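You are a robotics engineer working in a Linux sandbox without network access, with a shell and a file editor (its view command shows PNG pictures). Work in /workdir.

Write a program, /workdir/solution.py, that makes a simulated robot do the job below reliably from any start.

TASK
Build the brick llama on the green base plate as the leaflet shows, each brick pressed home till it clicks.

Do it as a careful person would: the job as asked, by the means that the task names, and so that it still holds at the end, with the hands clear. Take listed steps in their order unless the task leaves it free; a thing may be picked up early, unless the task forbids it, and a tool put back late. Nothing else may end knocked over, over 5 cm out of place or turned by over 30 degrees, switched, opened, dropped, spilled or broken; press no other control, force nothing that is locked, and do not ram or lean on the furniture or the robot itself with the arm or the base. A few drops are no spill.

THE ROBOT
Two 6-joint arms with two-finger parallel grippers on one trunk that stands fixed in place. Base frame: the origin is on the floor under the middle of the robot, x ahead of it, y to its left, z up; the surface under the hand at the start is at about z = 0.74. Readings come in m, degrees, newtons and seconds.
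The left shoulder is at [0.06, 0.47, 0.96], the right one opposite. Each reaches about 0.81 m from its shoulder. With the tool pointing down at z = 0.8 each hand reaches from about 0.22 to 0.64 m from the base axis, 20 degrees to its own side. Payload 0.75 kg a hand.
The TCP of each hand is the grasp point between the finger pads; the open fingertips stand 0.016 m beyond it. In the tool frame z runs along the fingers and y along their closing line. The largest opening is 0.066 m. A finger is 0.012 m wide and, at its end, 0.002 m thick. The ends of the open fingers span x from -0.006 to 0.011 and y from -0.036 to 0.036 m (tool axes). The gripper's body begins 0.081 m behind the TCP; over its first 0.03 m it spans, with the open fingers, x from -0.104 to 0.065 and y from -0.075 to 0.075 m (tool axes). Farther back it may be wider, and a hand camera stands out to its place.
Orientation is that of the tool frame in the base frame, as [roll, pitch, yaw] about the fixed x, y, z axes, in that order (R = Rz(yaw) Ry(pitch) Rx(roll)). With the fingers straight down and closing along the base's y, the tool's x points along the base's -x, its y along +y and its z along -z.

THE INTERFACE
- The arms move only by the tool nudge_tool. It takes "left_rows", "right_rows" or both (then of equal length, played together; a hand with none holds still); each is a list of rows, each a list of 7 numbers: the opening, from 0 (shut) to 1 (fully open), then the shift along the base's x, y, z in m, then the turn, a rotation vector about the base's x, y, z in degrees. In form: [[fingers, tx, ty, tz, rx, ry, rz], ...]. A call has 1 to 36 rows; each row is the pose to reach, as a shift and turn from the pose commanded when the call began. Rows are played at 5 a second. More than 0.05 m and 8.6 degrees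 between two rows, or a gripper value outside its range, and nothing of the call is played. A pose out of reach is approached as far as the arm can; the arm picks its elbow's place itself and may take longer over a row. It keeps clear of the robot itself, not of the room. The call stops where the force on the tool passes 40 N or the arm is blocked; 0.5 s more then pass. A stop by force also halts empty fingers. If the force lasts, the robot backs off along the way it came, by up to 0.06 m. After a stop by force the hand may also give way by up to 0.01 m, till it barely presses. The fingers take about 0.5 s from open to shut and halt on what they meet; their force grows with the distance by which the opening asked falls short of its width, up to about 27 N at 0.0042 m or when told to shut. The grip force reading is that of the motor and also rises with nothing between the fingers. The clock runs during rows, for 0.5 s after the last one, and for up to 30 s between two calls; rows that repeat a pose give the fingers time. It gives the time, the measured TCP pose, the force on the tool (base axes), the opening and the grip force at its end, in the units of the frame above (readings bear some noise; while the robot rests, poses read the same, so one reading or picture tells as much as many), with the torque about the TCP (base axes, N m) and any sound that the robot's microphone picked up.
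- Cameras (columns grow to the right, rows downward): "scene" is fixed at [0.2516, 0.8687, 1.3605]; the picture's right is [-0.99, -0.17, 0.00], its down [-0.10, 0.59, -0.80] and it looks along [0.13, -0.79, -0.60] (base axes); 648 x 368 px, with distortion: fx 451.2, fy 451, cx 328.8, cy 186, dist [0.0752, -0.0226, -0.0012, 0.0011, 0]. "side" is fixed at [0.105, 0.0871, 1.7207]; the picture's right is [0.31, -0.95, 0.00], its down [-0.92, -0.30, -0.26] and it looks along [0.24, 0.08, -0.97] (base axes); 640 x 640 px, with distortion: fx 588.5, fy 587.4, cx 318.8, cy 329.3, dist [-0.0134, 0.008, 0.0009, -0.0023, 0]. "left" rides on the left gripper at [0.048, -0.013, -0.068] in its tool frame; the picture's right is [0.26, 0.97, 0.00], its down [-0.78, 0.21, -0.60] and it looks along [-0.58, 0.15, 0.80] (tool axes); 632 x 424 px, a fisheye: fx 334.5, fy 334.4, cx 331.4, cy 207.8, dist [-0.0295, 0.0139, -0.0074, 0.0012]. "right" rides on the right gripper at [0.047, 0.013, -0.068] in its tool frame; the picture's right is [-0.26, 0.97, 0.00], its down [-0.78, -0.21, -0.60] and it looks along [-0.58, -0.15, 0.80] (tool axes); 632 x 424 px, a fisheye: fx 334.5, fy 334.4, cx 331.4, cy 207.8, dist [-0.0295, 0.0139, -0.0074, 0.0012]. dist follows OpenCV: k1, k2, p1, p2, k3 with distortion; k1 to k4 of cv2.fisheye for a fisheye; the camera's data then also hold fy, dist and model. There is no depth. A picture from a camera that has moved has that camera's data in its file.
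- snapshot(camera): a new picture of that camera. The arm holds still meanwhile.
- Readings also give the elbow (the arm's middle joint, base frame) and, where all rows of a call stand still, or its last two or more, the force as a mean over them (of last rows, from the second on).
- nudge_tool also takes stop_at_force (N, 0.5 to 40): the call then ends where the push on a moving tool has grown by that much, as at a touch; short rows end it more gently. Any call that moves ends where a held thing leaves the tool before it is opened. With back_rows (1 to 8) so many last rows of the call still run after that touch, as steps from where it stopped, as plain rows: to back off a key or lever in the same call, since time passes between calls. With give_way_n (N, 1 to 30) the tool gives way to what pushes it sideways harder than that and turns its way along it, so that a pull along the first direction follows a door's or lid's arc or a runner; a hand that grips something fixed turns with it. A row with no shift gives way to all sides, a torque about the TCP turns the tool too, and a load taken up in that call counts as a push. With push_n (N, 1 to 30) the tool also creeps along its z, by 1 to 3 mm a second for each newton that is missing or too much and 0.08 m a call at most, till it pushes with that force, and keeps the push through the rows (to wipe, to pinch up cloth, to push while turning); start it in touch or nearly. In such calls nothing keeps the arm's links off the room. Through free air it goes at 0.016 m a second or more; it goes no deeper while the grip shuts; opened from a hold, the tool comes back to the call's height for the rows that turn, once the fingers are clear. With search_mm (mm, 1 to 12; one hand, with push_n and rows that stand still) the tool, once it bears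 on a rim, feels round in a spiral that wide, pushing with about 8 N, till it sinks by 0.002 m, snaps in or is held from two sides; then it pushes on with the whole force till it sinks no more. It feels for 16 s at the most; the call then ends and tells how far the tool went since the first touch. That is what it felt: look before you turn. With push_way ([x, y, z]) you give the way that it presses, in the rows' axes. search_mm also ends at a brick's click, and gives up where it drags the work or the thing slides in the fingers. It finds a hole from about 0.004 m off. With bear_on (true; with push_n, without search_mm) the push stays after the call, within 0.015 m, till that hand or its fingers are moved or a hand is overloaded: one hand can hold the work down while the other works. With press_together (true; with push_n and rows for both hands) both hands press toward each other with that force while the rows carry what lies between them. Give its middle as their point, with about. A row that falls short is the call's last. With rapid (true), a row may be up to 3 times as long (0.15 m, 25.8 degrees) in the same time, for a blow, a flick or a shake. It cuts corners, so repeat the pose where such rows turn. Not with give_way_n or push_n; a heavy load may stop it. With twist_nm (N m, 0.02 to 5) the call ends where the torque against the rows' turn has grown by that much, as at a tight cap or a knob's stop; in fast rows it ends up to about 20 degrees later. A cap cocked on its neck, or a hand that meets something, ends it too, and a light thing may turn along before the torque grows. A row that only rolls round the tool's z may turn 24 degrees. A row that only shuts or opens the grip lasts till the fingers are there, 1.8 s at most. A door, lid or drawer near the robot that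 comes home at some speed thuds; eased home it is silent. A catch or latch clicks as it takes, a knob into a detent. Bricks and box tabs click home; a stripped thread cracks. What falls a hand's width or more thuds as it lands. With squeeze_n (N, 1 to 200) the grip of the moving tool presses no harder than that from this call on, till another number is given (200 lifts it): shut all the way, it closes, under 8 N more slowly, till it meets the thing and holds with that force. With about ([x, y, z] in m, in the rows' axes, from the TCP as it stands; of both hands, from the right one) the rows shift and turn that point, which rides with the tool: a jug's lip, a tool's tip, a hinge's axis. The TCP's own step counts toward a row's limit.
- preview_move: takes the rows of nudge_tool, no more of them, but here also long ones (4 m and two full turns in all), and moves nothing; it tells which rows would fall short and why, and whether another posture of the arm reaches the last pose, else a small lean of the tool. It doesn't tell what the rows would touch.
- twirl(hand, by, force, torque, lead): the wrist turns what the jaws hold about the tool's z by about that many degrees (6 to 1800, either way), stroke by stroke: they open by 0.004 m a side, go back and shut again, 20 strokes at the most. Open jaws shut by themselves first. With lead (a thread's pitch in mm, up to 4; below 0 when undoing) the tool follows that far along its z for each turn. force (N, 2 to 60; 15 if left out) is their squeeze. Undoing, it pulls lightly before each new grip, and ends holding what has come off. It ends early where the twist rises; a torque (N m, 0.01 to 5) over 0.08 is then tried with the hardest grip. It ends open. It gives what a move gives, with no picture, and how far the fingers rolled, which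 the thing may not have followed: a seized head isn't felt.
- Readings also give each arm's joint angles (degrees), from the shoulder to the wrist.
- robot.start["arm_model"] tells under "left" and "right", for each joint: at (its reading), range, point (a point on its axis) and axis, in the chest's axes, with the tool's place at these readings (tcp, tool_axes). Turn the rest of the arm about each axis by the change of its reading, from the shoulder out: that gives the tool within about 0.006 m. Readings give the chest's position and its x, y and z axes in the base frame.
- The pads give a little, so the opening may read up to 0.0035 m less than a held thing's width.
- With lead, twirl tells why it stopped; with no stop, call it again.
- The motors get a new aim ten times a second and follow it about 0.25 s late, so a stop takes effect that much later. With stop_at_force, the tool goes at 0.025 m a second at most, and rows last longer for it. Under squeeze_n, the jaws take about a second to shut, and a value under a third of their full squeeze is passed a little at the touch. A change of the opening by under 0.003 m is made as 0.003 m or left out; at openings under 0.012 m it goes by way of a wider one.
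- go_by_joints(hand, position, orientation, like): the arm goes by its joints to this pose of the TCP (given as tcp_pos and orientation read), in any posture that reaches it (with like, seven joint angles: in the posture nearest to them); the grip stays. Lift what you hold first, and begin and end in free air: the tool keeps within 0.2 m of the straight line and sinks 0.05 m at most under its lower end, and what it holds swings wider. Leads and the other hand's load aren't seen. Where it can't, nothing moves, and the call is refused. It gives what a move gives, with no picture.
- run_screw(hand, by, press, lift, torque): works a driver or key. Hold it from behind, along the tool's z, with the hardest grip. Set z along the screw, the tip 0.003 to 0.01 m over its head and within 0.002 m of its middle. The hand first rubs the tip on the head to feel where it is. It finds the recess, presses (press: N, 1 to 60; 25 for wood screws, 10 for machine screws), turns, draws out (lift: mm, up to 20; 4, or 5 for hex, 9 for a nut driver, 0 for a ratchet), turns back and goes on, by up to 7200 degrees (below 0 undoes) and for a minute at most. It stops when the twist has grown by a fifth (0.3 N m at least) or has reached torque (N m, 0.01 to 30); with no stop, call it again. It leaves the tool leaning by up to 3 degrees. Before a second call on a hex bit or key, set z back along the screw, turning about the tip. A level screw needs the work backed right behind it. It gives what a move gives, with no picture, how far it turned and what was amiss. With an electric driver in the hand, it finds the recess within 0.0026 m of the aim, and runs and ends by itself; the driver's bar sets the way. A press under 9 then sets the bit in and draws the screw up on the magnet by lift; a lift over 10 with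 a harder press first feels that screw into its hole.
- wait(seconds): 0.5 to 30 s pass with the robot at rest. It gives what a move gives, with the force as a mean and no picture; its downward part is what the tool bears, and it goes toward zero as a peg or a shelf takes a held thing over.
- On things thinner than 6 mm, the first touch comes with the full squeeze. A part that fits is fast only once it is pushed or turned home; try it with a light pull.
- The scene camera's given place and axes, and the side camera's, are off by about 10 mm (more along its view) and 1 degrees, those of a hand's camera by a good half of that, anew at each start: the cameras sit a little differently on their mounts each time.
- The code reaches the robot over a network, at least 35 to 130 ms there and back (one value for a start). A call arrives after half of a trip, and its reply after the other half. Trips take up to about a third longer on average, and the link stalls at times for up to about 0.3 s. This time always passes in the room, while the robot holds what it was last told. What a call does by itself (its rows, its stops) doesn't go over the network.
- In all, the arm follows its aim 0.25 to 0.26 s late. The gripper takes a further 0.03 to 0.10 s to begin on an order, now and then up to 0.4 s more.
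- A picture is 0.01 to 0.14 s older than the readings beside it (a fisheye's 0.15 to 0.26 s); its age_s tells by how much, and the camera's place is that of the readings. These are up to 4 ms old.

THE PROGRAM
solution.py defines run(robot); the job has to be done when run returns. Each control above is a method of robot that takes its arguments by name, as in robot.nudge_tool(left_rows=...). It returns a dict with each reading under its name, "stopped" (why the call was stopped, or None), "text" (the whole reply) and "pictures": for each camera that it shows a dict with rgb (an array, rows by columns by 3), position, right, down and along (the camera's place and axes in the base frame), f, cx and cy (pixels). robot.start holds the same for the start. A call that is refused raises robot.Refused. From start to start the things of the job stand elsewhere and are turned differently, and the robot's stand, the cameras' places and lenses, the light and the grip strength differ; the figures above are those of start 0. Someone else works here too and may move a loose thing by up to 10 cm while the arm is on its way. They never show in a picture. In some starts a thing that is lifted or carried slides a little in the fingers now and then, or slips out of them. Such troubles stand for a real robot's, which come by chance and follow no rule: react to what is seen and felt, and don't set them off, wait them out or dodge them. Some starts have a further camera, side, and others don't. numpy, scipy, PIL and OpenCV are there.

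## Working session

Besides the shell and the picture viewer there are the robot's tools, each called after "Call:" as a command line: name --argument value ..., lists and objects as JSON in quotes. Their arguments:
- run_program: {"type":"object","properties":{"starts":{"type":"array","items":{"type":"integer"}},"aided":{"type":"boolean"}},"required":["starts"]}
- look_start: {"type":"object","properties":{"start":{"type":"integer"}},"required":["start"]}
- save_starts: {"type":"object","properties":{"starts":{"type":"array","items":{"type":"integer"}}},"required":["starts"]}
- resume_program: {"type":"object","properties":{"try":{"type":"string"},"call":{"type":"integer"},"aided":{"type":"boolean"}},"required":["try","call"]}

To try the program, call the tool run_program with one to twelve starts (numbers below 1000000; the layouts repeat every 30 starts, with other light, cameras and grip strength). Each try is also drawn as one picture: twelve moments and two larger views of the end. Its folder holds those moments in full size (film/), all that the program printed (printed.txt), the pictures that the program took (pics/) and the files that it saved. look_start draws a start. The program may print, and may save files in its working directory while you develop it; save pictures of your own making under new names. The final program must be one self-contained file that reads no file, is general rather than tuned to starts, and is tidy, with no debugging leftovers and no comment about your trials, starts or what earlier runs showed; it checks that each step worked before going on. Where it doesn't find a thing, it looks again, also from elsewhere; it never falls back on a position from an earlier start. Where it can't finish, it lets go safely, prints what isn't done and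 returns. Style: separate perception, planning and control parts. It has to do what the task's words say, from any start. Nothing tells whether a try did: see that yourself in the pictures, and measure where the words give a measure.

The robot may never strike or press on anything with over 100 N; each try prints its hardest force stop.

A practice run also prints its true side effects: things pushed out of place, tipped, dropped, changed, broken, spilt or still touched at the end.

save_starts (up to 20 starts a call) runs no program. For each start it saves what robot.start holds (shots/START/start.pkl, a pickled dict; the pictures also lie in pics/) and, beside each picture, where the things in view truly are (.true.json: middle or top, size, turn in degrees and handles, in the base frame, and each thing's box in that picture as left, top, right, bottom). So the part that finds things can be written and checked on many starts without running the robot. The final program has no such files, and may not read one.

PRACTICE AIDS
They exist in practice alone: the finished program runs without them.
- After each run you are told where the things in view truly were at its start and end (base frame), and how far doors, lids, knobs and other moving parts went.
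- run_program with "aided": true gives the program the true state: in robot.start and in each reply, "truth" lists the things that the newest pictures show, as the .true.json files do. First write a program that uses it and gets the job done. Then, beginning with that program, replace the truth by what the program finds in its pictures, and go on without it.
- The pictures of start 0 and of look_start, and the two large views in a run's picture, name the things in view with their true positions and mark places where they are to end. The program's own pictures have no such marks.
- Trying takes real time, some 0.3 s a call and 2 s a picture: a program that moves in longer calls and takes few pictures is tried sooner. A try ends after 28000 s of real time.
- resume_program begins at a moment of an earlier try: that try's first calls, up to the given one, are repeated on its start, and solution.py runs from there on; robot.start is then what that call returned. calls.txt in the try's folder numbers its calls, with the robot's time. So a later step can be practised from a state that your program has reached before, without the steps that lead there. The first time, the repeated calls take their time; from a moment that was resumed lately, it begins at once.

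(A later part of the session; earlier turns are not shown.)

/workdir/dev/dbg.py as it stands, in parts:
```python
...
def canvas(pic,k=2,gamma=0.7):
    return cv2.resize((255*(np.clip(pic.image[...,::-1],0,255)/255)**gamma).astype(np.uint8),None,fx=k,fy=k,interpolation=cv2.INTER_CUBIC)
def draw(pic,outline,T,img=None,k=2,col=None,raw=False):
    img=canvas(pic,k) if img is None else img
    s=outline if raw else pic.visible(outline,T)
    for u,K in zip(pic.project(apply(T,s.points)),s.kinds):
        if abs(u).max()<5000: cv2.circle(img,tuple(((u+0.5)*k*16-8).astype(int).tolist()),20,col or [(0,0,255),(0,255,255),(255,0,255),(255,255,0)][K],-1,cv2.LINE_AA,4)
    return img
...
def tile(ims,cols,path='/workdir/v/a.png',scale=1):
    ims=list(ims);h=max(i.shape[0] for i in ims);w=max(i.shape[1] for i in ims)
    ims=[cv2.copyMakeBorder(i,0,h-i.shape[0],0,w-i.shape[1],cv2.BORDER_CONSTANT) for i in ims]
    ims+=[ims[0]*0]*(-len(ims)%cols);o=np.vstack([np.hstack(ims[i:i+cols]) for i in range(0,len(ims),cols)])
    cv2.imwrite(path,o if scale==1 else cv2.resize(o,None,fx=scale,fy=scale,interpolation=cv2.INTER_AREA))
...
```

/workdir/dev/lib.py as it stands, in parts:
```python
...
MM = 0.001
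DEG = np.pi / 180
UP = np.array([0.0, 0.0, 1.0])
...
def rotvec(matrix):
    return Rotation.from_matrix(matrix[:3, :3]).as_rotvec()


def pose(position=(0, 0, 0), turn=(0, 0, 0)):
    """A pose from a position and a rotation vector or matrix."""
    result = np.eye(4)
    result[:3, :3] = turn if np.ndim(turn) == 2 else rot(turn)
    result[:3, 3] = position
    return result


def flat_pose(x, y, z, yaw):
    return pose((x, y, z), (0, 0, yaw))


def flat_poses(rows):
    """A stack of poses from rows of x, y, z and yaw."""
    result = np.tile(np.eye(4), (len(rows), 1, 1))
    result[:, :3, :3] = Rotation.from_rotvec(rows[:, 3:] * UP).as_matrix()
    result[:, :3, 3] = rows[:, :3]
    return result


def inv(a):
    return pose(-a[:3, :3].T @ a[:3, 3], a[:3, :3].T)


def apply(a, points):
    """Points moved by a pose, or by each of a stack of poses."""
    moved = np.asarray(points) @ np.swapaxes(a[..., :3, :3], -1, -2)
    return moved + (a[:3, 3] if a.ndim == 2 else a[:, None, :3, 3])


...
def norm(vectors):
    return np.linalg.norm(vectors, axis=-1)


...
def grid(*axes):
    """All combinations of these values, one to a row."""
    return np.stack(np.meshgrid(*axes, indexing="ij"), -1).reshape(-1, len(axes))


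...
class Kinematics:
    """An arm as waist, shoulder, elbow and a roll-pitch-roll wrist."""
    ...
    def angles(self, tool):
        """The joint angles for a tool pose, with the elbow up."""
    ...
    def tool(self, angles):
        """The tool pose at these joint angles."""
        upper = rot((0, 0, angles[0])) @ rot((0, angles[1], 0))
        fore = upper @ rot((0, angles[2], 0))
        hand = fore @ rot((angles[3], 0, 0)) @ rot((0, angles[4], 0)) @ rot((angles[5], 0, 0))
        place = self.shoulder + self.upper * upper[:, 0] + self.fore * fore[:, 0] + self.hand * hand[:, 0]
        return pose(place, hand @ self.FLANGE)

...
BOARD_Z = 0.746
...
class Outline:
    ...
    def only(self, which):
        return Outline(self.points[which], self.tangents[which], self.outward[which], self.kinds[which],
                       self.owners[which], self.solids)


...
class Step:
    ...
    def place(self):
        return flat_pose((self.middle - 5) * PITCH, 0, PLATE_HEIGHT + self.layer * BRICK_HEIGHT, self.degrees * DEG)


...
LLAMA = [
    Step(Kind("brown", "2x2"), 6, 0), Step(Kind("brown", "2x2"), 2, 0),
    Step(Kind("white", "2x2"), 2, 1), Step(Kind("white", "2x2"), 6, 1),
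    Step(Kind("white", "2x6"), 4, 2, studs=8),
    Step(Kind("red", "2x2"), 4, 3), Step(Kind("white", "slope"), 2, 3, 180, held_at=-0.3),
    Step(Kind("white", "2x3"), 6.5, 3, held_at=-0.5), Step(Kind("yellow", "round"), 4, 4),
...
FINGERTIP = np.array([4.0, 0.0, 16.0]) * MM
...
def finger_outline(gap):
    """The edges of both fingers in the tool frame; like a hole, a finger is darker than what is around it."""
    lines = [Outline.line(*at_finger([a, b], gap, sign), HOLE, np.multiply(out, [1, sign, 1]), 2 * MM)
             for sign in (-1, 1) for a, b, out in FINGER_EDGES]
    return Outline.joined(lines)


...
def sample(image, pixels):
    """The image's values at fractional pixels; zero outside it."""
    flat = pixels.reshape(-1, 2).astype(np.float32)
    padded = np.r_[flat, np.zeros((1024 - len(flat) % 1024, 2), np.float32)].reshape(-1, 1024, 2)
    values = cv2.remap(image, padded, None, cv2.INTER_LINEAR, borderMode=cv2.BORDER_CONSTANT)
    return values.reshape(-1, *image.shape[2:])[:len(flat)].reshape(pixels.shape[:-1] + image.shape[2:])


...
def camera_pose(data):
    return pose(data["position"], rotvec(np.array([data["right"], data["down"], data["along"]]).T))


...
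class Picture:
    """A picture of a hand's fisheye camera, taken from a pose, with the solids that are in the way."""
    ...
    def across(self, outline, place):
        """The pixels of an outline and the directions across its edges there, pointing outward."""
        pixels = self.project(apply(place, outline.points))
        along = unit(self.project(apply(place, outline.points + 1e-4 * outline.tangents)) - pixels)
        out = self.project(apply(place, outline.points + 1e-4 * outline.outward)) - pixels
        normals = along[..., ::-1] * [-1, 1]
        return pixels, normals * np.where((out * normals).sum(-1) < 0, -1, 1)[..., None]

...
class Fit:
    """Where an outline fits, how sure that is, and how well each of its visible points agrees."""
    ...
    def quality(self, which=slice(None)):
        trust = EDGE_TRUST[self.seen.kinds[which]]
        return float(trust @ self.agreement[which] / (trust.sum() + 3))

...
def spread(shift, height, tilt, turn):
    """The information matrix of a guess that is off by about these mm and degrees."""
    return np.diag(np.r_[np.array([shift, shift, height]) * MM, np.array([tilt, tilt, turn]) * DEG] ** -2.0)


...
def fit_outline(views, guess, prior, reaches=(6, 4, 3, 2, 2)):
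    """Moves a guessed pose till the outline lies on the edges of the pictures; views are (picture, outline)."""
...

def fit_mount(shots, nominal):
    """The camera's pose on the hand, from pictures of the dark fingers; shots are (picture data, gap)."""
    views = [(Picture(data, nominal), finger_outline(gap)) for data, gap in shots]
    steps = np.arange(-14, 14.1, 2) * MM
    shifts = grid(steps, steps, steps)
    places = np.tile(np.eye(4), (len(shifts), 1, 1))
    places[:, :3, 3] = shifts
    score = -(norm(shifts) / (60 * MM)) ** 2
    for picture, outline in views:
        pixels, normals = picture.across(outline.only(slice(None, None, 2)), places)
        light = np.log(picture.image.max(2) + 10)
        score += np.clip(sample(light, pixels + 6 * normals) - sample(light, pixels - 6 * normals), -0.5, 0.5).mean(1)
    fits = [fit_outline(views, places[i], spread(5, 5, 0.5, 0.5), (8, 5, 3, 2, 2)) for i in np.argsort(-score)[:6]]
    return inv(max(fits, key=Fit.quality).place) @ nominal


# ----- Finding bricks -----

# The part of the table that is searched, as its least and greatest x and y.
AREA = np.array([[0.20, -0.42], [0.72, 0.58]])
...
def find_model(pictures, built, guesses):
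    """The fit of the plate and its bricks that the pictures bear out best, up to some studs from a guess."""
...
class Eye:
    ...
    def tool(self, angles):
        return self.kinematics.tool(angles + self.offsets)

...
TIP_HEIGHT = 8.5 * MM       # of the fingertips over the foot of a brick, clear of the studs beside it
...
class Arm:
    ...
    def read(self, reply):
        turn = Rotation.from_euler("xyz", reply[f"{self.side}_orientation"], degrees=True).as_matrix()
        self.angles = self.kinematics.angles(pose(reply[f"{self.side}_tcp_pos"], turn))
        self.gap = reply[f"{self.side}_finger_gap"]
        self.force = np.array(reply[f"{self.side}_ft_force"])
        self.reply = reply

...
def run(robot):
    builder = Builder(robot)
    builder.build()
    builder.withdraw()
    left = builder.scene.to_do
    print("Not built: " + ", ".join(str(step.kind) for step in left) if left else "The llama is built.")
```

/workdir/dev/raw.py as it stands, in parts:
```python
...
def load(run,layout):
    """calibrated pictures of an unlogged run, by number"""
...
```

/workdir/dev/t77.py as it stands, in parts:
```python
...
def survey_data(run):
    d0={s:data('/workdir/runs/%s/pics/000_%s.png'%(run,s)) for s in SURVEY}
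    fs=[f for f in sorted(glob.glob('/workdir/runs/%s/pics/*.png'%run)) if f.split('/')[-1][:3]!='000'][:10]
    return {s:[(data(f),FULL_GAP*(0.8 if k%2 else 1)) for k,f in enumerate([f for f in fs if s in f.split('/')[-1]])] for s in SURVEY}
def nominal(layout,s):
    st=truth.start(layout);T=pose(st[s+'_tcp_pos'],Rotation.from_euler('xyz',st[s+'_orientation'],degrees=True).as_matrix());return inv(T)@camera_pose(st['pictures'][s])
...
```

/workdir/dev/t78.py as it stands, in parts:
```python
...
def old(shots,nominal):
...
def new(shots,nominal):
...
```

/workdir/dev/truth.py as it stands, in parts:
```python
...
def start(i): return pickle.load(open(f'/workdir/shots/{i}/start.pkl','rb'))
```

```bash
cd /workdir/dev && cat > t79.py <<'E'
from t78 import *
from dev import *
R=pickle.load(open('/tmp/t78.pkl','rb'))
for r in sorted(R,key=lambda r:r[3])[:5]: print(r[0],r[1],(r[2][:3,3]*1e3).round(1),'%.2f'%r[3],(r[4][:3,3]*1e3).round(1),'%.2f'%r[5])
S=np.array([r[4][:3,3] for r in R])*1e3;print('largest',np.sort(abs(S).max(1))[-8:].round(1))
sh=pickle.load(open('/workdir/runs/064_start205/shots.pkl','rb'));live=[s.eye for s in sh][-1].mount
nom=nominal(25,'left');sd=survey_data('063_start205')['left'];views=[(Picture(d,nom),finger_outline(g)) for d,g in sd]
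good=new(sd,nom);A=inv(good.place)@nom
f=fit_outline(views,nom@inv(live),spread(.01,.01,.001,.001),(2,));print('live 064 mount quality',f.quality(),'wide search',good.quality())
ims=[]
for m in (A,live):
    d,g=sd[0];p=Picture(d,m);ims.append(draw(p,finger_outline(g),np.eye(4),canvas(p,2,0.5),2,(0,0,255),True)[80:660])
tile(ims,1,'/tmp/m205.png')
# the old search with gaps as the readings scatter
rng=np.random.default_rng(0)
for k in range(8):
    sd2=[(d,g+rng.normal(-0.1,0.1)*MM) for d,g in sd];a,b=old(sd2,nom),new(sd2,nom);print('old',(a.place[:3,3]*1e3).round(1),'%.2f'%a.quality(),'new',(b.place[:3,3]*1e3).round(1),'%.2f'%b.quality())
# the hover of the failed try: where did the program take the brick to be, from the tool?
P,eyes=load('063_start205',25)
for n in (83,97,110):
    p=P(n);f=find_model([p],LLAMA[:1],[flat_pose(0.439,0.016,BOARD_Z,-174*DEG)]);brick=inv(p.eye)@f.place@LLAMA[0].place@pose(TIP_HEIGHT*UP)
    print(n,'grasp point less fingertip (planned: 0 0 60): wide-search mount',((A@brick)[:3,3]-FINGERTIP)*1e3,'other mount',((live@brick)[:3,3]-FINGERTIP)*1e3)
E
python3 t79.py
```

```text
064_start205 left [ 16.8  -3.7 -12.5] 0.59 [ 17.2  -3.4 -14. ] 0.84
063_start205 left [ 17.1  -3.5 -13.5] 0.60 [ 17.2  -3.4 -14. ] 0.84
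054_start171 left [-5.9  6.2 -0.5] 0.85 [-5.9  6.2 -0.5] 0.85
047_start142 left [-4.4  7.3  6.1] 0.86 [-4.4  7.3  6.1] 0.86
054_start172 left [ 1.2 -2.3 -3.8] 0.86 [ 1.2 -2.3 -3.8] 0.86
largest [10.7 10.7 10.8 11.5 11.8 12.4 17.2 17.2]
live 064 mount quality 0.4210494970187237 wide search 0.8365927419981877
old [ 16.8  -3.8 -12.4] 0.59 new [ 17.2  -3.4 -14.1] 0.84
old [ 16.8  -3.8 -12.4] 0.59 new [ 17.2  -3.4 -14.1] 0.83
old [ 17.2  -3.5 -14. ] 0.62 new [ 17.3  -3.5 -14.3] 0.84
old [ 17.2  -3.4 -14. ] 0.60 new [ 17.2  -3.4 -14.1] 0.84
old [ 17.   -3.6 -13.2] 0.59 new [ 17.2  -3.4 -14.1] 0.84
old [ 16.8  -3.8 -12.4] 0.58 new [ 17.2  -3.4 -14.1] 0.84
old [ 16.9  -3.7 -12.6] 0.58 new [ 17.2  -3.4 -14.1] 0.83
old [ 17.   -3.6 -13.2] 0.59 new [ 17.2  -3.4 -14. ] 0.83
83 grasp point less fingertip (planned: 0 0 60): wide-search mount [ 1.29 -2.89 75.  ] other mount [ 4.57 -0.71 62.26]
97 grasp point less fingertip (planned: 0 0 60): wide-search mount [ 5.01  0.87 75.76] other mount [ 8.25  3.08 63.02]
110 grasp point less fingertip (planned: 0 0 60): wide-search mount [ 1.09 -1.26 74.5 ] other mount [ 4.35  0.93 61.76]
```

View /tmp/m205.png

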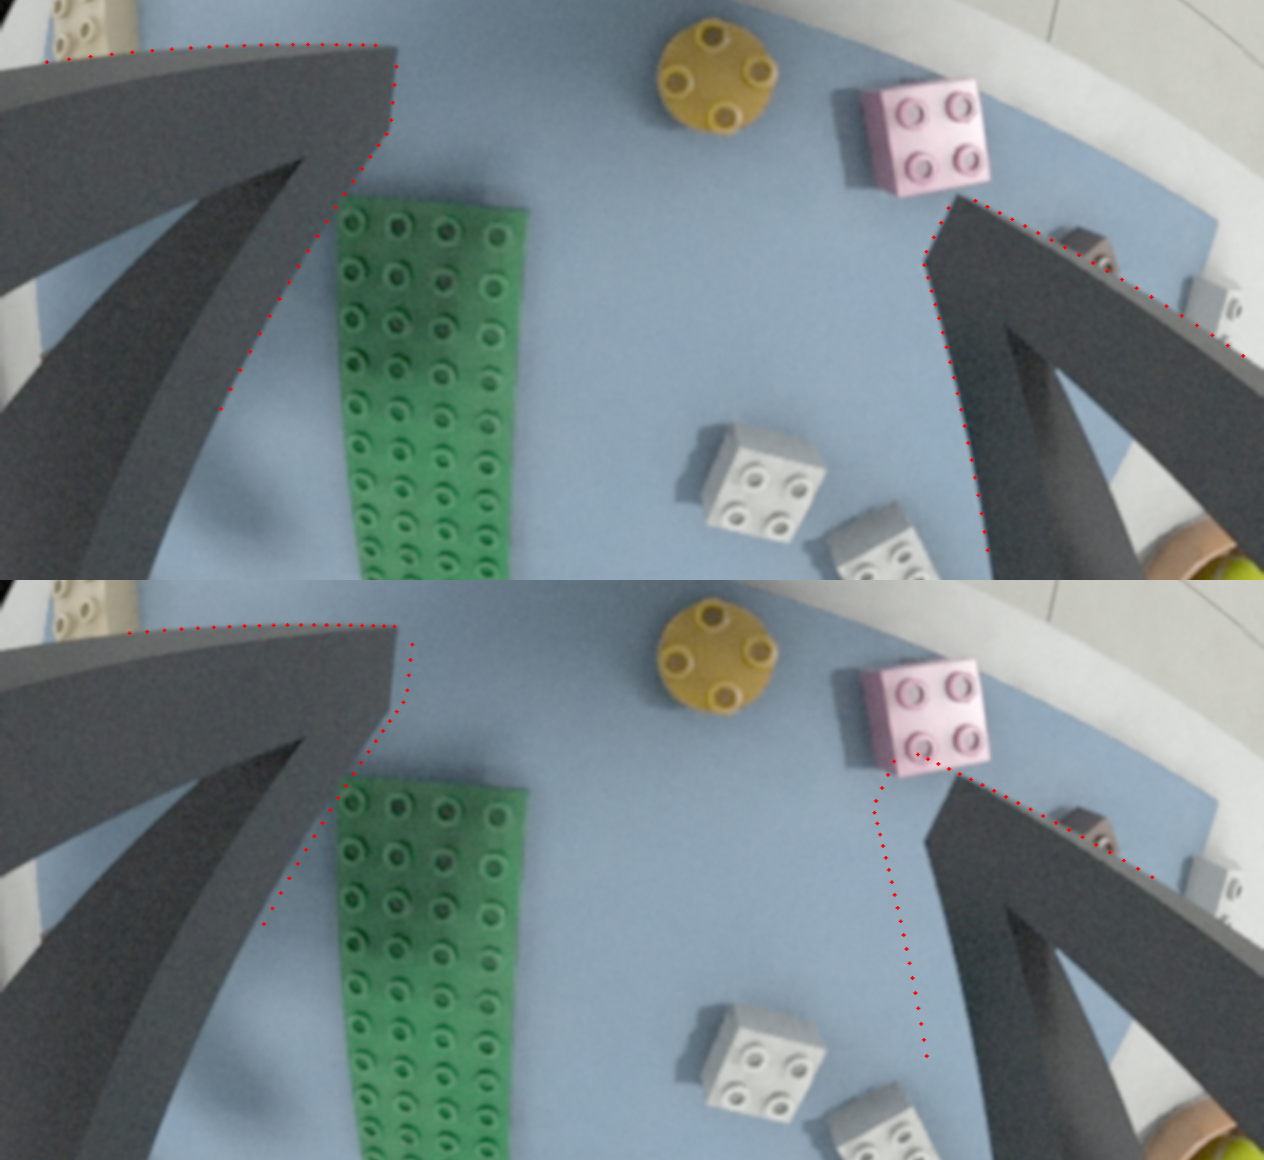

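```bash
cd /workdir && cp -r src dev/src_061 && python3 - <<'E'
p='src/c_fit.py';s=open(p).read()
i=s.index('def fit_mount(');
new='''def fit_mount(shots, nominal):
    """The camera's pose on the hand, from pictures of the dark fingers; shots are (picture data, gap)."""
    views = [(Picture(data, nominal), finger_outline(gap)) for data, gap in shots]

    def ranked(shifts, reach):
        """Shifts of the fingers, first those with the most contrast within so many pixels across their edges."""
        places, score = flat_poses(np.c_[shifts, np.zeros(len(shifts))]), 0
        for picture, outline in views:
            pixels, normals = picture.across(outline.only(slice(None, None, 2)), places)
            light = np.log(picture.image.max(2) + 10)
            outer, inner = (sample(light, pixels + step * normals) for step in (reach, -reach))
            score += np.clip(outer - inner, -0.5, 0.5).mean(1)
        return shifts[np.argsort(-score)]

    rough = ranked(grid(*[np.arange(-28, 29, 2) * MM] * 3), 6)[:60]
    fine = ranked(np.concatenate(rough[:, None] + grid(*[np.array([-0.7, 0, 0.7]) * MM] * 3)), 3)
    fits = [fit_outline(views, pose(shift), spread(5, 5, 0.5, 0.5), (8, 5, 3, 2, 2)) for shift in np.r_[fine[:3], rough[:3]]]
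    return inv(max(fits, key=Fit.quality).place) @ nominal
'''
new=new.replace('''    fits = [fit_outline(views, pose(shift), spread(5, 5, 0.5, 0.5), (8, 5, 3, 2, 2)) for shift in np.r_[fine[:3], rough[:3]]]
''','''    fits = [fit_outline(views, pose(shift), spread(5, 5, 0.5, 0.5), (8, 5, 3, 2, 2))
            for shift in np.r_[fine[:3], rough[:3]]]
''')
print(repr(s[i:][-90:]))
open(p,'w').write(s[:i]+new)
E
sh dev/build.sh; diff dev/lib.py dev/cand_061.py | wc -l; cd dev; cat > t80.py <<'E'
from t78 import *
R=pickle.load(open('/tmp/t78.pkl','rb'))
def job(k):
    cv2.setNumThreads(1);run,s,_,_,ref=R[k][:5];rng=np.random.default_rng(k)
    sd=survey_data(run)[s];nom=nominal(int(run.split('start')[1])%30,s);true=inv(ref)@nom
    want=rng.uniform(-24,24,3)*MM;nom2=pose(want-ref[:3,3])@nom
    t=time.time();m=fit_mount(sd,nom2);t=time.time()-t;o=inv(old(sd,nom2).place)@nom2
    return run,s,want*1e3,norm((m-true)[:3,3])*1e3,norm((o-true)[:3,3])*1e3,t
if __name__=='__main__':
    with Pool(2) as p: O=p.map(job,range(len(R)))
    e=np.array([o[3:] for o in O]);print(len(O),'new err pct',np.percentile(e[:,0],[50,95,100]),'old >1mm',(e[:,1]>1).sum(),'time',e[:,2].mean())
    for o in O:
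        if o[3]>0.4: print(o)
E
OMP_NUM_THREADS=1 OPENBLAS_NUM_THREADS=1 timeout 575 python3 t80.py
```

```text
'r i in np.argsort(-score)[:6]]\n    return inv(max(fits, key=Fit.quality).place) @ nominal\n'
27
162 new err pct [0.01 0.03 0.05] old >1mm 74 time 2.1254887492568404
```

Call:
save_starts --starts '[205]'

```text
shots/205: start.pkl, pics/000_scene.true.json, pics/000_right.true.json, pics/000_left.true.json, pics/000_side.true.json
```

```bash
cd /workdir/dev && cat > t81.py <<'E'
from t78 import *
R=pickle.load(open('/tmp/t78.pkl','rb'))
def job(k):
    cv2.setNumThreads(1);run,s,_,_,ref=R[k][:5];rng=np.random.default_rng(k)
    sd=survey_data(run)[s];nom=nominal(int(run.split('start')[1])%30,s);true=inv(ref)@nom
    nom2=pose(rng.uniform(-15,15,3)*MM-ref[:3,3])@nom@pose(turn=rng.uniform(-1.5,1.5,3)*DEG)
    m=fit_mount(sd,nom2);return norm(apply(inv(m),FINGERTIP)-apply(inv(true),FINGERTIP))*1e3,norm(rotvec(m@inv(true)))/DEG
if __name__=='__main__':
    st=pickle.load(open('/workdir/shots/205/start.pkl','rb'))
    nom=inv(Kinematics(st,'left').tool(Kinematics(st,'left').angles(pose(st['left_tcp_pos'],Rotation.from_euler('xyz',st['left_orientation'],degrees=True).as_matrix()))))@camera_pose(st['pictures']['left'])
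    sd=survey_data('063_start205')['left'];a=old(sd,nom)
    print('205 nominal',nom[:3,3]*1e3,'old',(inv(a.place)@nom)[:3,3]*1e3,round(a.quality(),2),'new',fit_mount(sd,nom)[:3,3]*1e3)
    with Pool(2) as p: O=np.array(p.map(job,range(0,len(R),3)))
    print('fingertip mm, turn deg',np.percentile(O,[50,95,100],axis=0))
E
OMP_NUM_THREADS=1 OPENBLAS_NUM_THREADS=1 timeout 575 python3 t81.py; cd ..; cp dev/lib.py dev/cand_065.py; cp dev/lib.py solution.py; awk 'length>120' solution.py | wc -l
```

```text
205 nominal [ 48.33 -13.55 -67.69] old [ 32.18  -6.02 -66.89] 0.43 new [ 29.17  -8.81 -54.04]
0
```

```bash
cd /workdir/dev && pkill -f t81.py; cat > t82.py <<'E'
from t81 import *
O=np.array([job(k) for k in range(0,len(R),4)])
print(len(O),'fingertip mm, turn deg',np.percentile(O,[50,95,100],axis=0))
E
timeout 400 python3 t82.py; cmp ../solution.py cand_065.py && echo same
```

```text
41 fingertip mm, turn deg [[0.03 0.1 ]
 [0.06 0.21]
 [0.06 0.23]]
same
```

Call:
run_program --starts '[205,235]'

```text
start 205: the program ran to its end; ended at 1129 s after 467 calls; force stops 0; side effects: none; picture: runs/066_start205/film.png
truly, at the start (base frame, m): green base plate middle [0.439, 0.016, 0.751], turned -174.0 degrees; brown two-by-two brick middle [0.588, -0.049, 0.758], turned -143.0 degrees; brown two-by-two brick middle [0.463, -0.155, 0.758], turned 12.0 degrees; white two-by-two brick middle [0.428, 0.134, 0.758], turned 86.0 degrees; white two-by-two brick middle [0.353, -0.062, 0.758], turned 178.0 degrees; white two-by-six brick middle [0.475, 0.216, 0.758], turned 46.0 degrees; white two-by-two sloped brick middle [0.32, 0.317, 0.755], turned 101.0 degrees; red two-by-two brick middle [0.61, 0.214, 0.758], turned -140.0 degrees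; white two-by-three brick middle [0.594, -0.159, 0.758], turned 33.0 degrees; yellow round brick middle [0.304, 0.082, 0.758], turned -22.0 degrees; pink two-by-two brick middle [0.301, 0.149, 0.758], turned 117.0 degrees; white two-by-two brick middle [0.443, 0.303, 0.758], turned 12.0 degrees; beige two-by-three brick middle [0.319, -0.146, 0.758], turned -159.0 degrees; white two-by-two sloped brick middle [0.522, 0.112, 0.758], turned -160.0 degrees; brown one-by-two brick middle [0.327, 0.22, 0.758], turned 141.0 degrees; tennis ball middle [0.461, 0.422, 0.778], turned 112.0 degrees
truly, at the end (base frame, m): green base plate middle [0.38, 0.072, 0.751], turned 119.0 degrees; brown two-by-two brick middle [0.403, 0.031, 0.764], turned -151.0 degrees; brown two-by-two brick middle [0.372, 0.086, 0.764], turned 29.0 degrees; white two-by-two brick middle [0.372, 0.086, 0.783], turned 29.0 degrees; white two-by-two brick middle [0.364, 0.1, 0.86], turned -151.0 degrees; white two-by-six brick middle [0.388, 0.059, 0.803], turned -61.0 degrees; white two-by-two sloped brick middle [0.403, 0.031, 0.822], turned -60.0 degrees; red two-by-two brick middle [0.387, 0.058, 0.822], turned -151.0 degrees; white two-by-three brick middle [0.368, 0.093, 0.822], turned -61.0 degrees; yellow round brick middle [0.387, 0.058, 0.841], turned -61.0 degrees; pink two-by-two brick middle [0.364, 0.1, 0.841], turned 119.0 degrees; white two-by-two brick middle [0.403, 0.031, 0.783], turned -61.0 degrees; beige two-by-three brick middle [0.36, 0.108, 0.879], turned 119.0 degrees; white two-by-two sloped brick middle [0.356, 0.115, 0.899], turned 119.0 degrees; brown one-by-two brick middle [0.367, 0.094, 0.899], turned -151.0 degrees; tennis ball middle [0.461, 0.422, 0.778], turned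 112.0 degrees
Mishap: the plate is not where it was.
Mishap: the plate is not where it was.
The llama is built.

start 235: the program ran to its end; ended at 763 s after 348 calls; force stops 0; side effects: none; picture: runs/066_start235/film.png
truly, at the start (base frame, m): green base plate middle [0.439, 0.016, 0.751], turned -174.0 degrees; brown two-by-two brick middle [0.588, -0.049, 0.758], turned -143.0 degrees; brown two-by-two brick middle [0.463, -0.155, 0.758], turned 12.0 degrees; white two-by-two brick middle [0.428, 0.134, 0.758], turned 86.0 degrees; white two-by-two brick middle [0.353, -0.062, 0.758], turned 178.0 degrees; white two-by-six brick middle [0.475, 0.216, 0.758], turned 46.0 degrees; white two-by-two sloped brick middle [0.32, 0.317, 0.755], turned 101.0 degrees; red two-by-two brick middle [0.61, 0.214, 0.758], turned -140.0 degrees; white two-by-three brick middle [0.594, -0.159, 0.758], turned 33.0 degrees; yellow round brick middle [0.304, 0.082, 0.758], turned -22.0 degrees; pink two-by-two brick middle [0.301, 0.149, 0.758], turned 117.0 degrees; white two-by-two brick middle [0.443, 0.303, 0.758], turned 12.0 degrees; beige two-by-three brick middle [0.319, -0.146, 0.758], turned -159.0 degrees; white two-by-two sloped brick middle [0.522, 0.112, 0.758], turned -160.0 degrees; brown one-by-two brick middle [0.327, 0.22, 0.758], turned 141.0 degrees; tennis ball middle [0.461, 0.422, 0.778], turned 112.0 degrees
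truly, at the end (base frame, m): green base plate middle [0.382, 0.04, 0.751], turned -165.0 degrees; brown two-by-two brick middle [0.428, 0.052, 0.764], turned -165.0 degrees; brown two-by-two brick middle [0.366, 0.036, 0.764], turned 105.0 degrees; white two-by-two brick middle [0.366, 0.036, 0.783], turned 15.0 degrees; white two-by-two brick middle [0.351, 0.032, 0.86], turned -166.0 degrees; white two-by-six brick middle [0.397, 0.044, 0.803], turned 15.0 degrees; white two-by-two sloped brick middle [0.428, 0.052, 0.822], turned 15.0 degrees; red two-by-two brick middle [0.397, 0.044, 0.822], turned -165.0 degrees; white two-by-three brick middle [0.359, 0.034, 0.822], turned 15.0 degrees; yellow round brick middle [0.397, 0.044, 0.841], turned -75.0 degrees; pink two-by-two brick middle [0.351, 0.032, 0.841], turned 104.0 degrees; white two-by-two brick middle [0.428, 0.052, 0.783], turned -75.0 degrees; beige two-by-three brick middle [0.343, 0.03, 0.879], turned -166.0 degrees; white two-by-two sloped brick middle [0.335, 0.028, 0.899], turned -165.0 degrees; brown one-by-two brick middle [0.358, 0.034, 0.899], turned 104.0 degrees; tennis ball middle [0.461, 0.422, 0.778], turned 112.0 degrees
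The llama is built.
```

```bash
cd /workdir && python3 - <<'E'
import glob
L=[l.split() for l in open('runs/066_start205/calls.txt')]
L=[(int(l[0]),float(l[1]),l[3]) for l in L if l and l[0].isdigit()]
pics=sorted(f.split('/')[-1][:-4] for f in glob.glob('runs/066_start205/pics/*.png') if '/000' not in f)
k=0;out=[]
for i,(n,t,w) in enumerate(L):
    if w=='snapshot':
        dt=L[i+1][1]-t if i+1<len(L) else 0
        out.append('%s@%.0f%s'%(pics[k].replace('_left','L').replace('_right','R'),t,'(+%.0f)'%dt if dt>9 else ''));k+=1
print(' '.join(out))
E
```

```text
005R@9 009R@15 013R@22 017R@28(+35) 023L@71 027L@77 031L@83 035L@90 039L@95 043L@102(+33) 047R@139(+12) 050R@151(+21) 054L@176(+19) 057L@194(+14) 061R@214 067R@227 070R@232 073R@235 075R@237 083L@254 085L@261 091L@273 097L@281 100R@293 106R@304 112R@314 117R@325 120R@329 123R@332 125R@335 133L@352 138L@365 141L@369 144L@372 146L@375 149L@378 151L@381 157L@391 163L@404 166L@409 168L@412 170L@415 173L@418 179L@429 185L@442 188L@447 190L@450 192L@452 198L@462 204L@473 207L@478 209L@481 211L@483 218L@496 223L@512 226L@517 228L@520 231L@523 238R@539 245R@555 251L@574 257L@586 260L@590 262L@594 264L@596 270L@606 275L@617 279L@622 281L@625 283L@627 289L@637 294L@648 298L@653 300L@656 302L@659 304L@661 306L@664 308L@666 314L@676 320L@688 323L@693 325L@696 327L@698 329L@701 336R@716 342R@730 348L@753 353L@767 357L@772 359L@775 361L@778 363L@781 369L@791 374L@803 378L@811 380L@819 382L@824 384L@829 386L@833 388L@837 390L@844 392L@847 394L@853 397L@857 399L@862 404L@871 406L@876 408L@880 410L@886 412L@894 414L@898 417L@904 419L@909 421L@918 426L@929 429L@937 431L@945 434L@953 436L@958 438L@962 440L@966 442L@972 444L@975 446L@981 448L@985 450L@989 455L@999 458L@1004 460L@1009 462L@1014 464L@1020(+9) 466L@1029 468L@1034 470L@1041(+9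) 472L@1051 478L@1062 481L@1068 483L@1071 485L@1074 491L@1085 496L@1099 499L@1104 501L@1107 503L@1109 510L@1118 512L@1123
```

View /workdir/runs/066_start205/film.png

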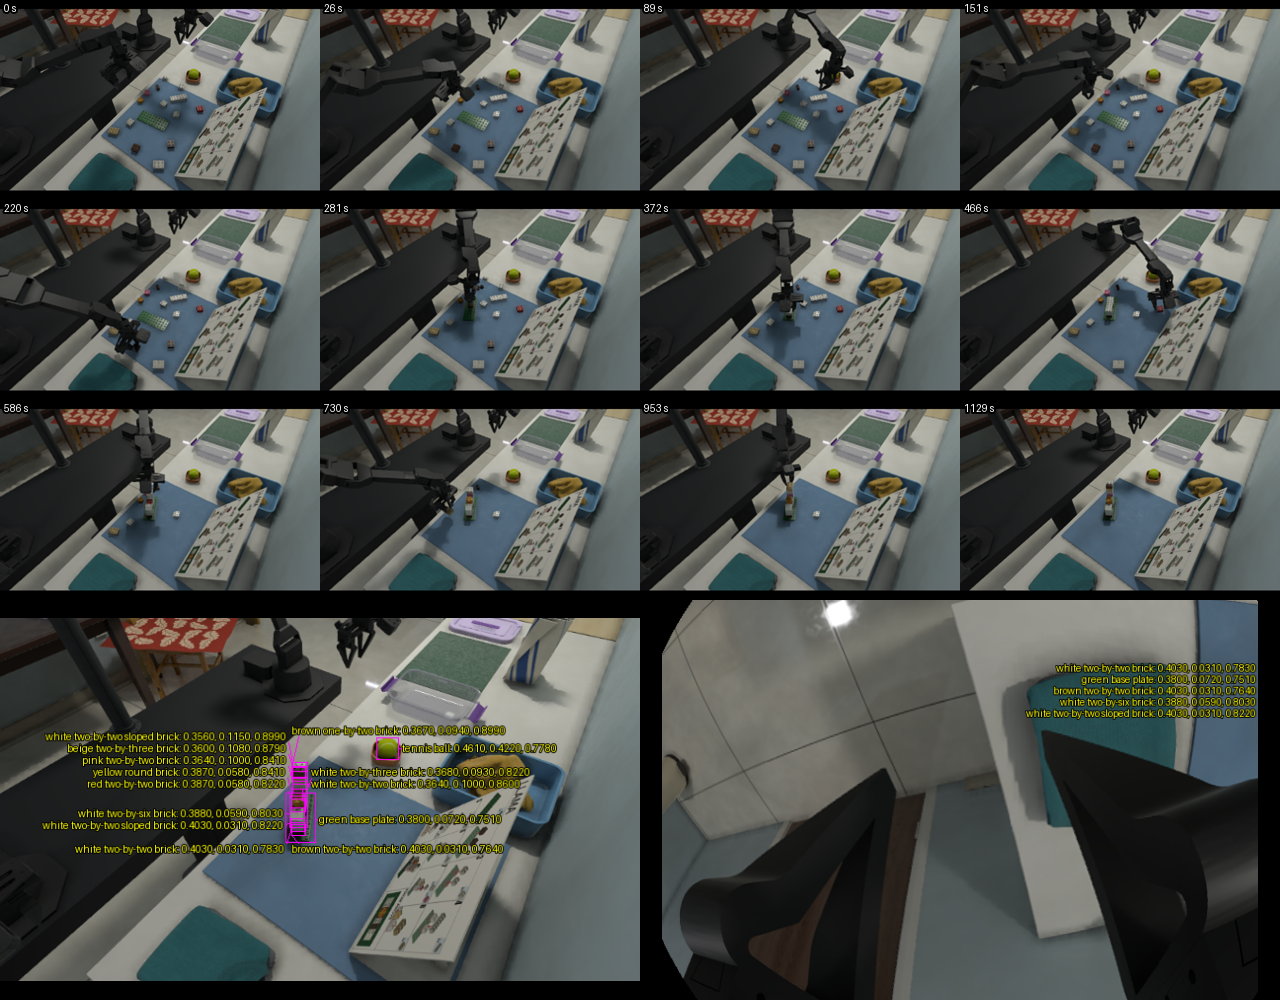

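```bash
cd /workdir && python3 - <<'E'
import cv2,numpy as np
ns=[374,378,380,394,397,399,421,426,429,450,455,458]
ims=[]
for n in ns:
    im=cv2.imread(f'runs/066_start205/pics/{n}_left.png');im=np.uint8(255*(im/255.)**0.7);cv2.putText(im,str(n),(8,410),0,1,(0,255,255),2);ims.append(im)
cv2.imwrite('/tmp/v205c.png',cv2.resize(np.vstack([np.hstack(ims[i:i+3]) for i in range(0,12,3)]),None,fx=.8,fy=.8,interpolation=cv2.INTER_AREA))
E
```

```text
(no output)
```

View /tmp/v205c.png

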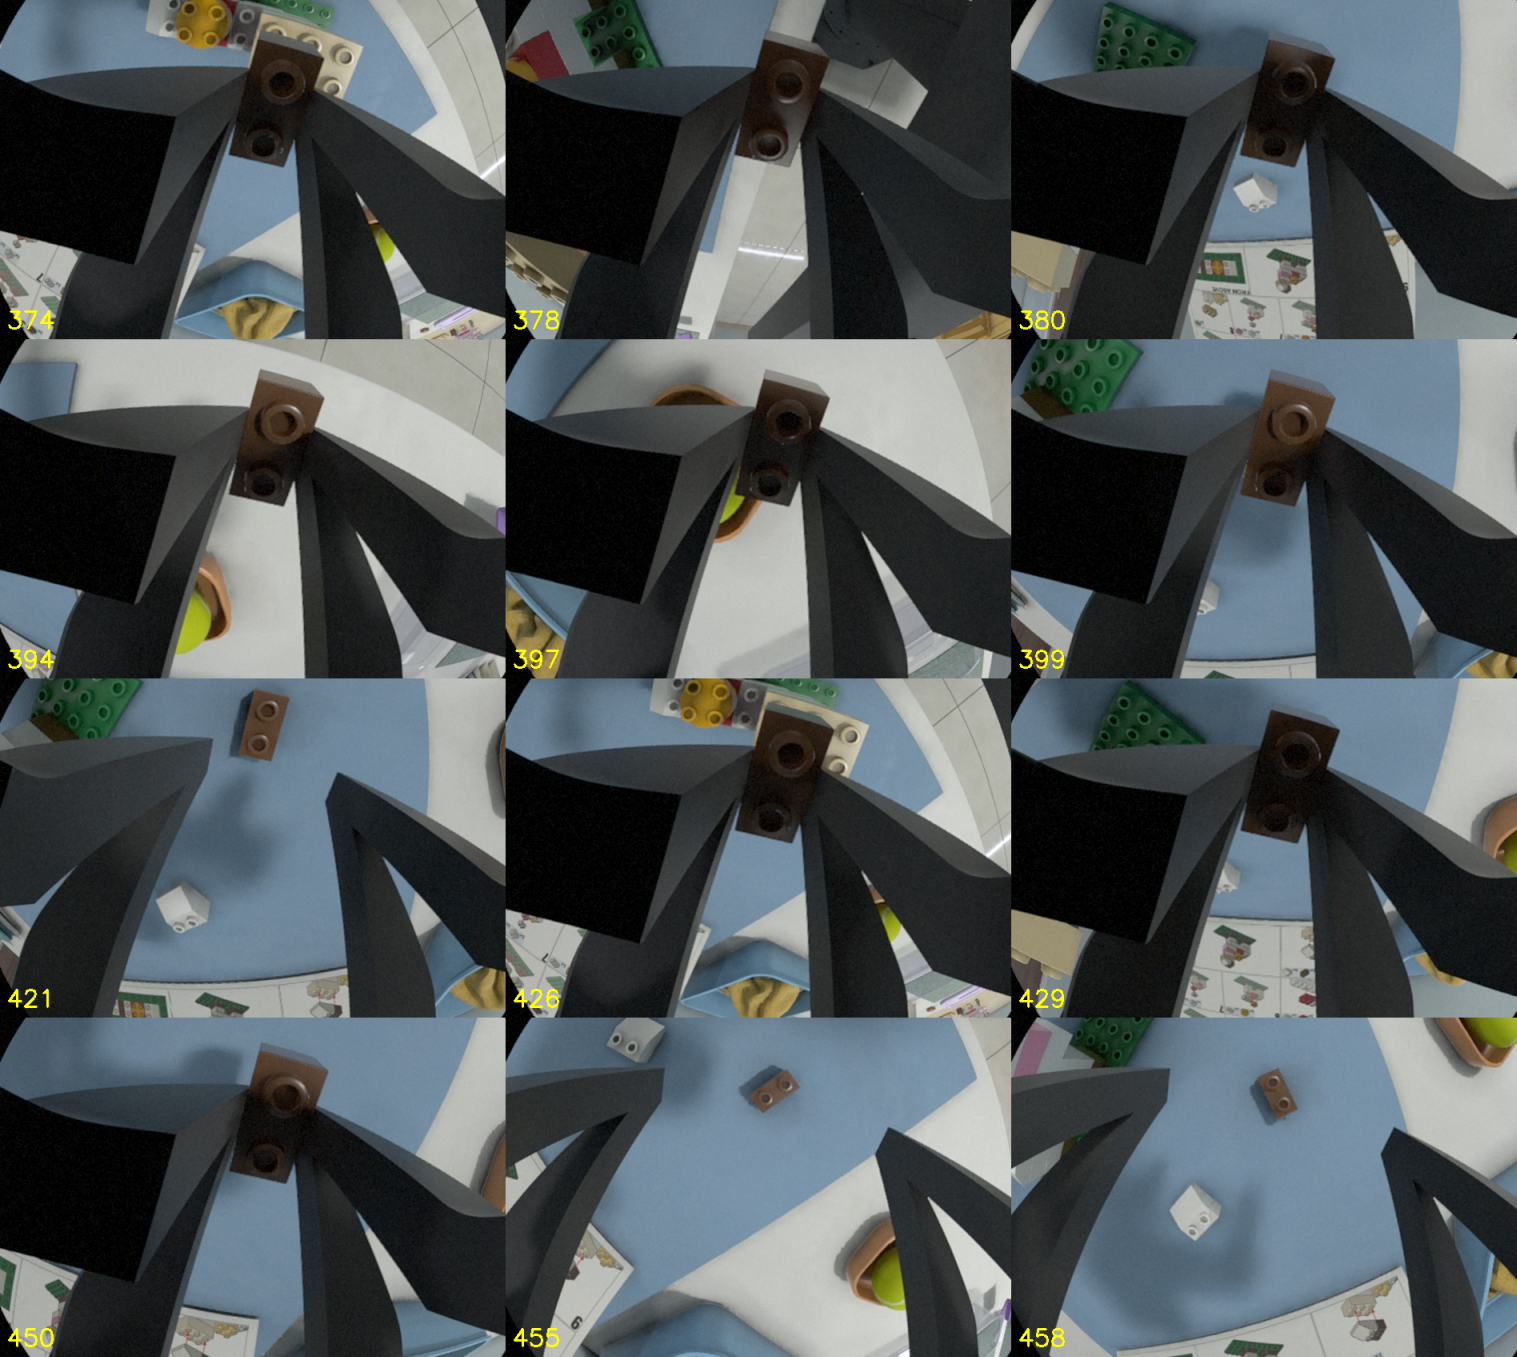

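```bash
cd /workdir; cmp solution.py dev/cand_065.py && echo same
```

```text
same
```

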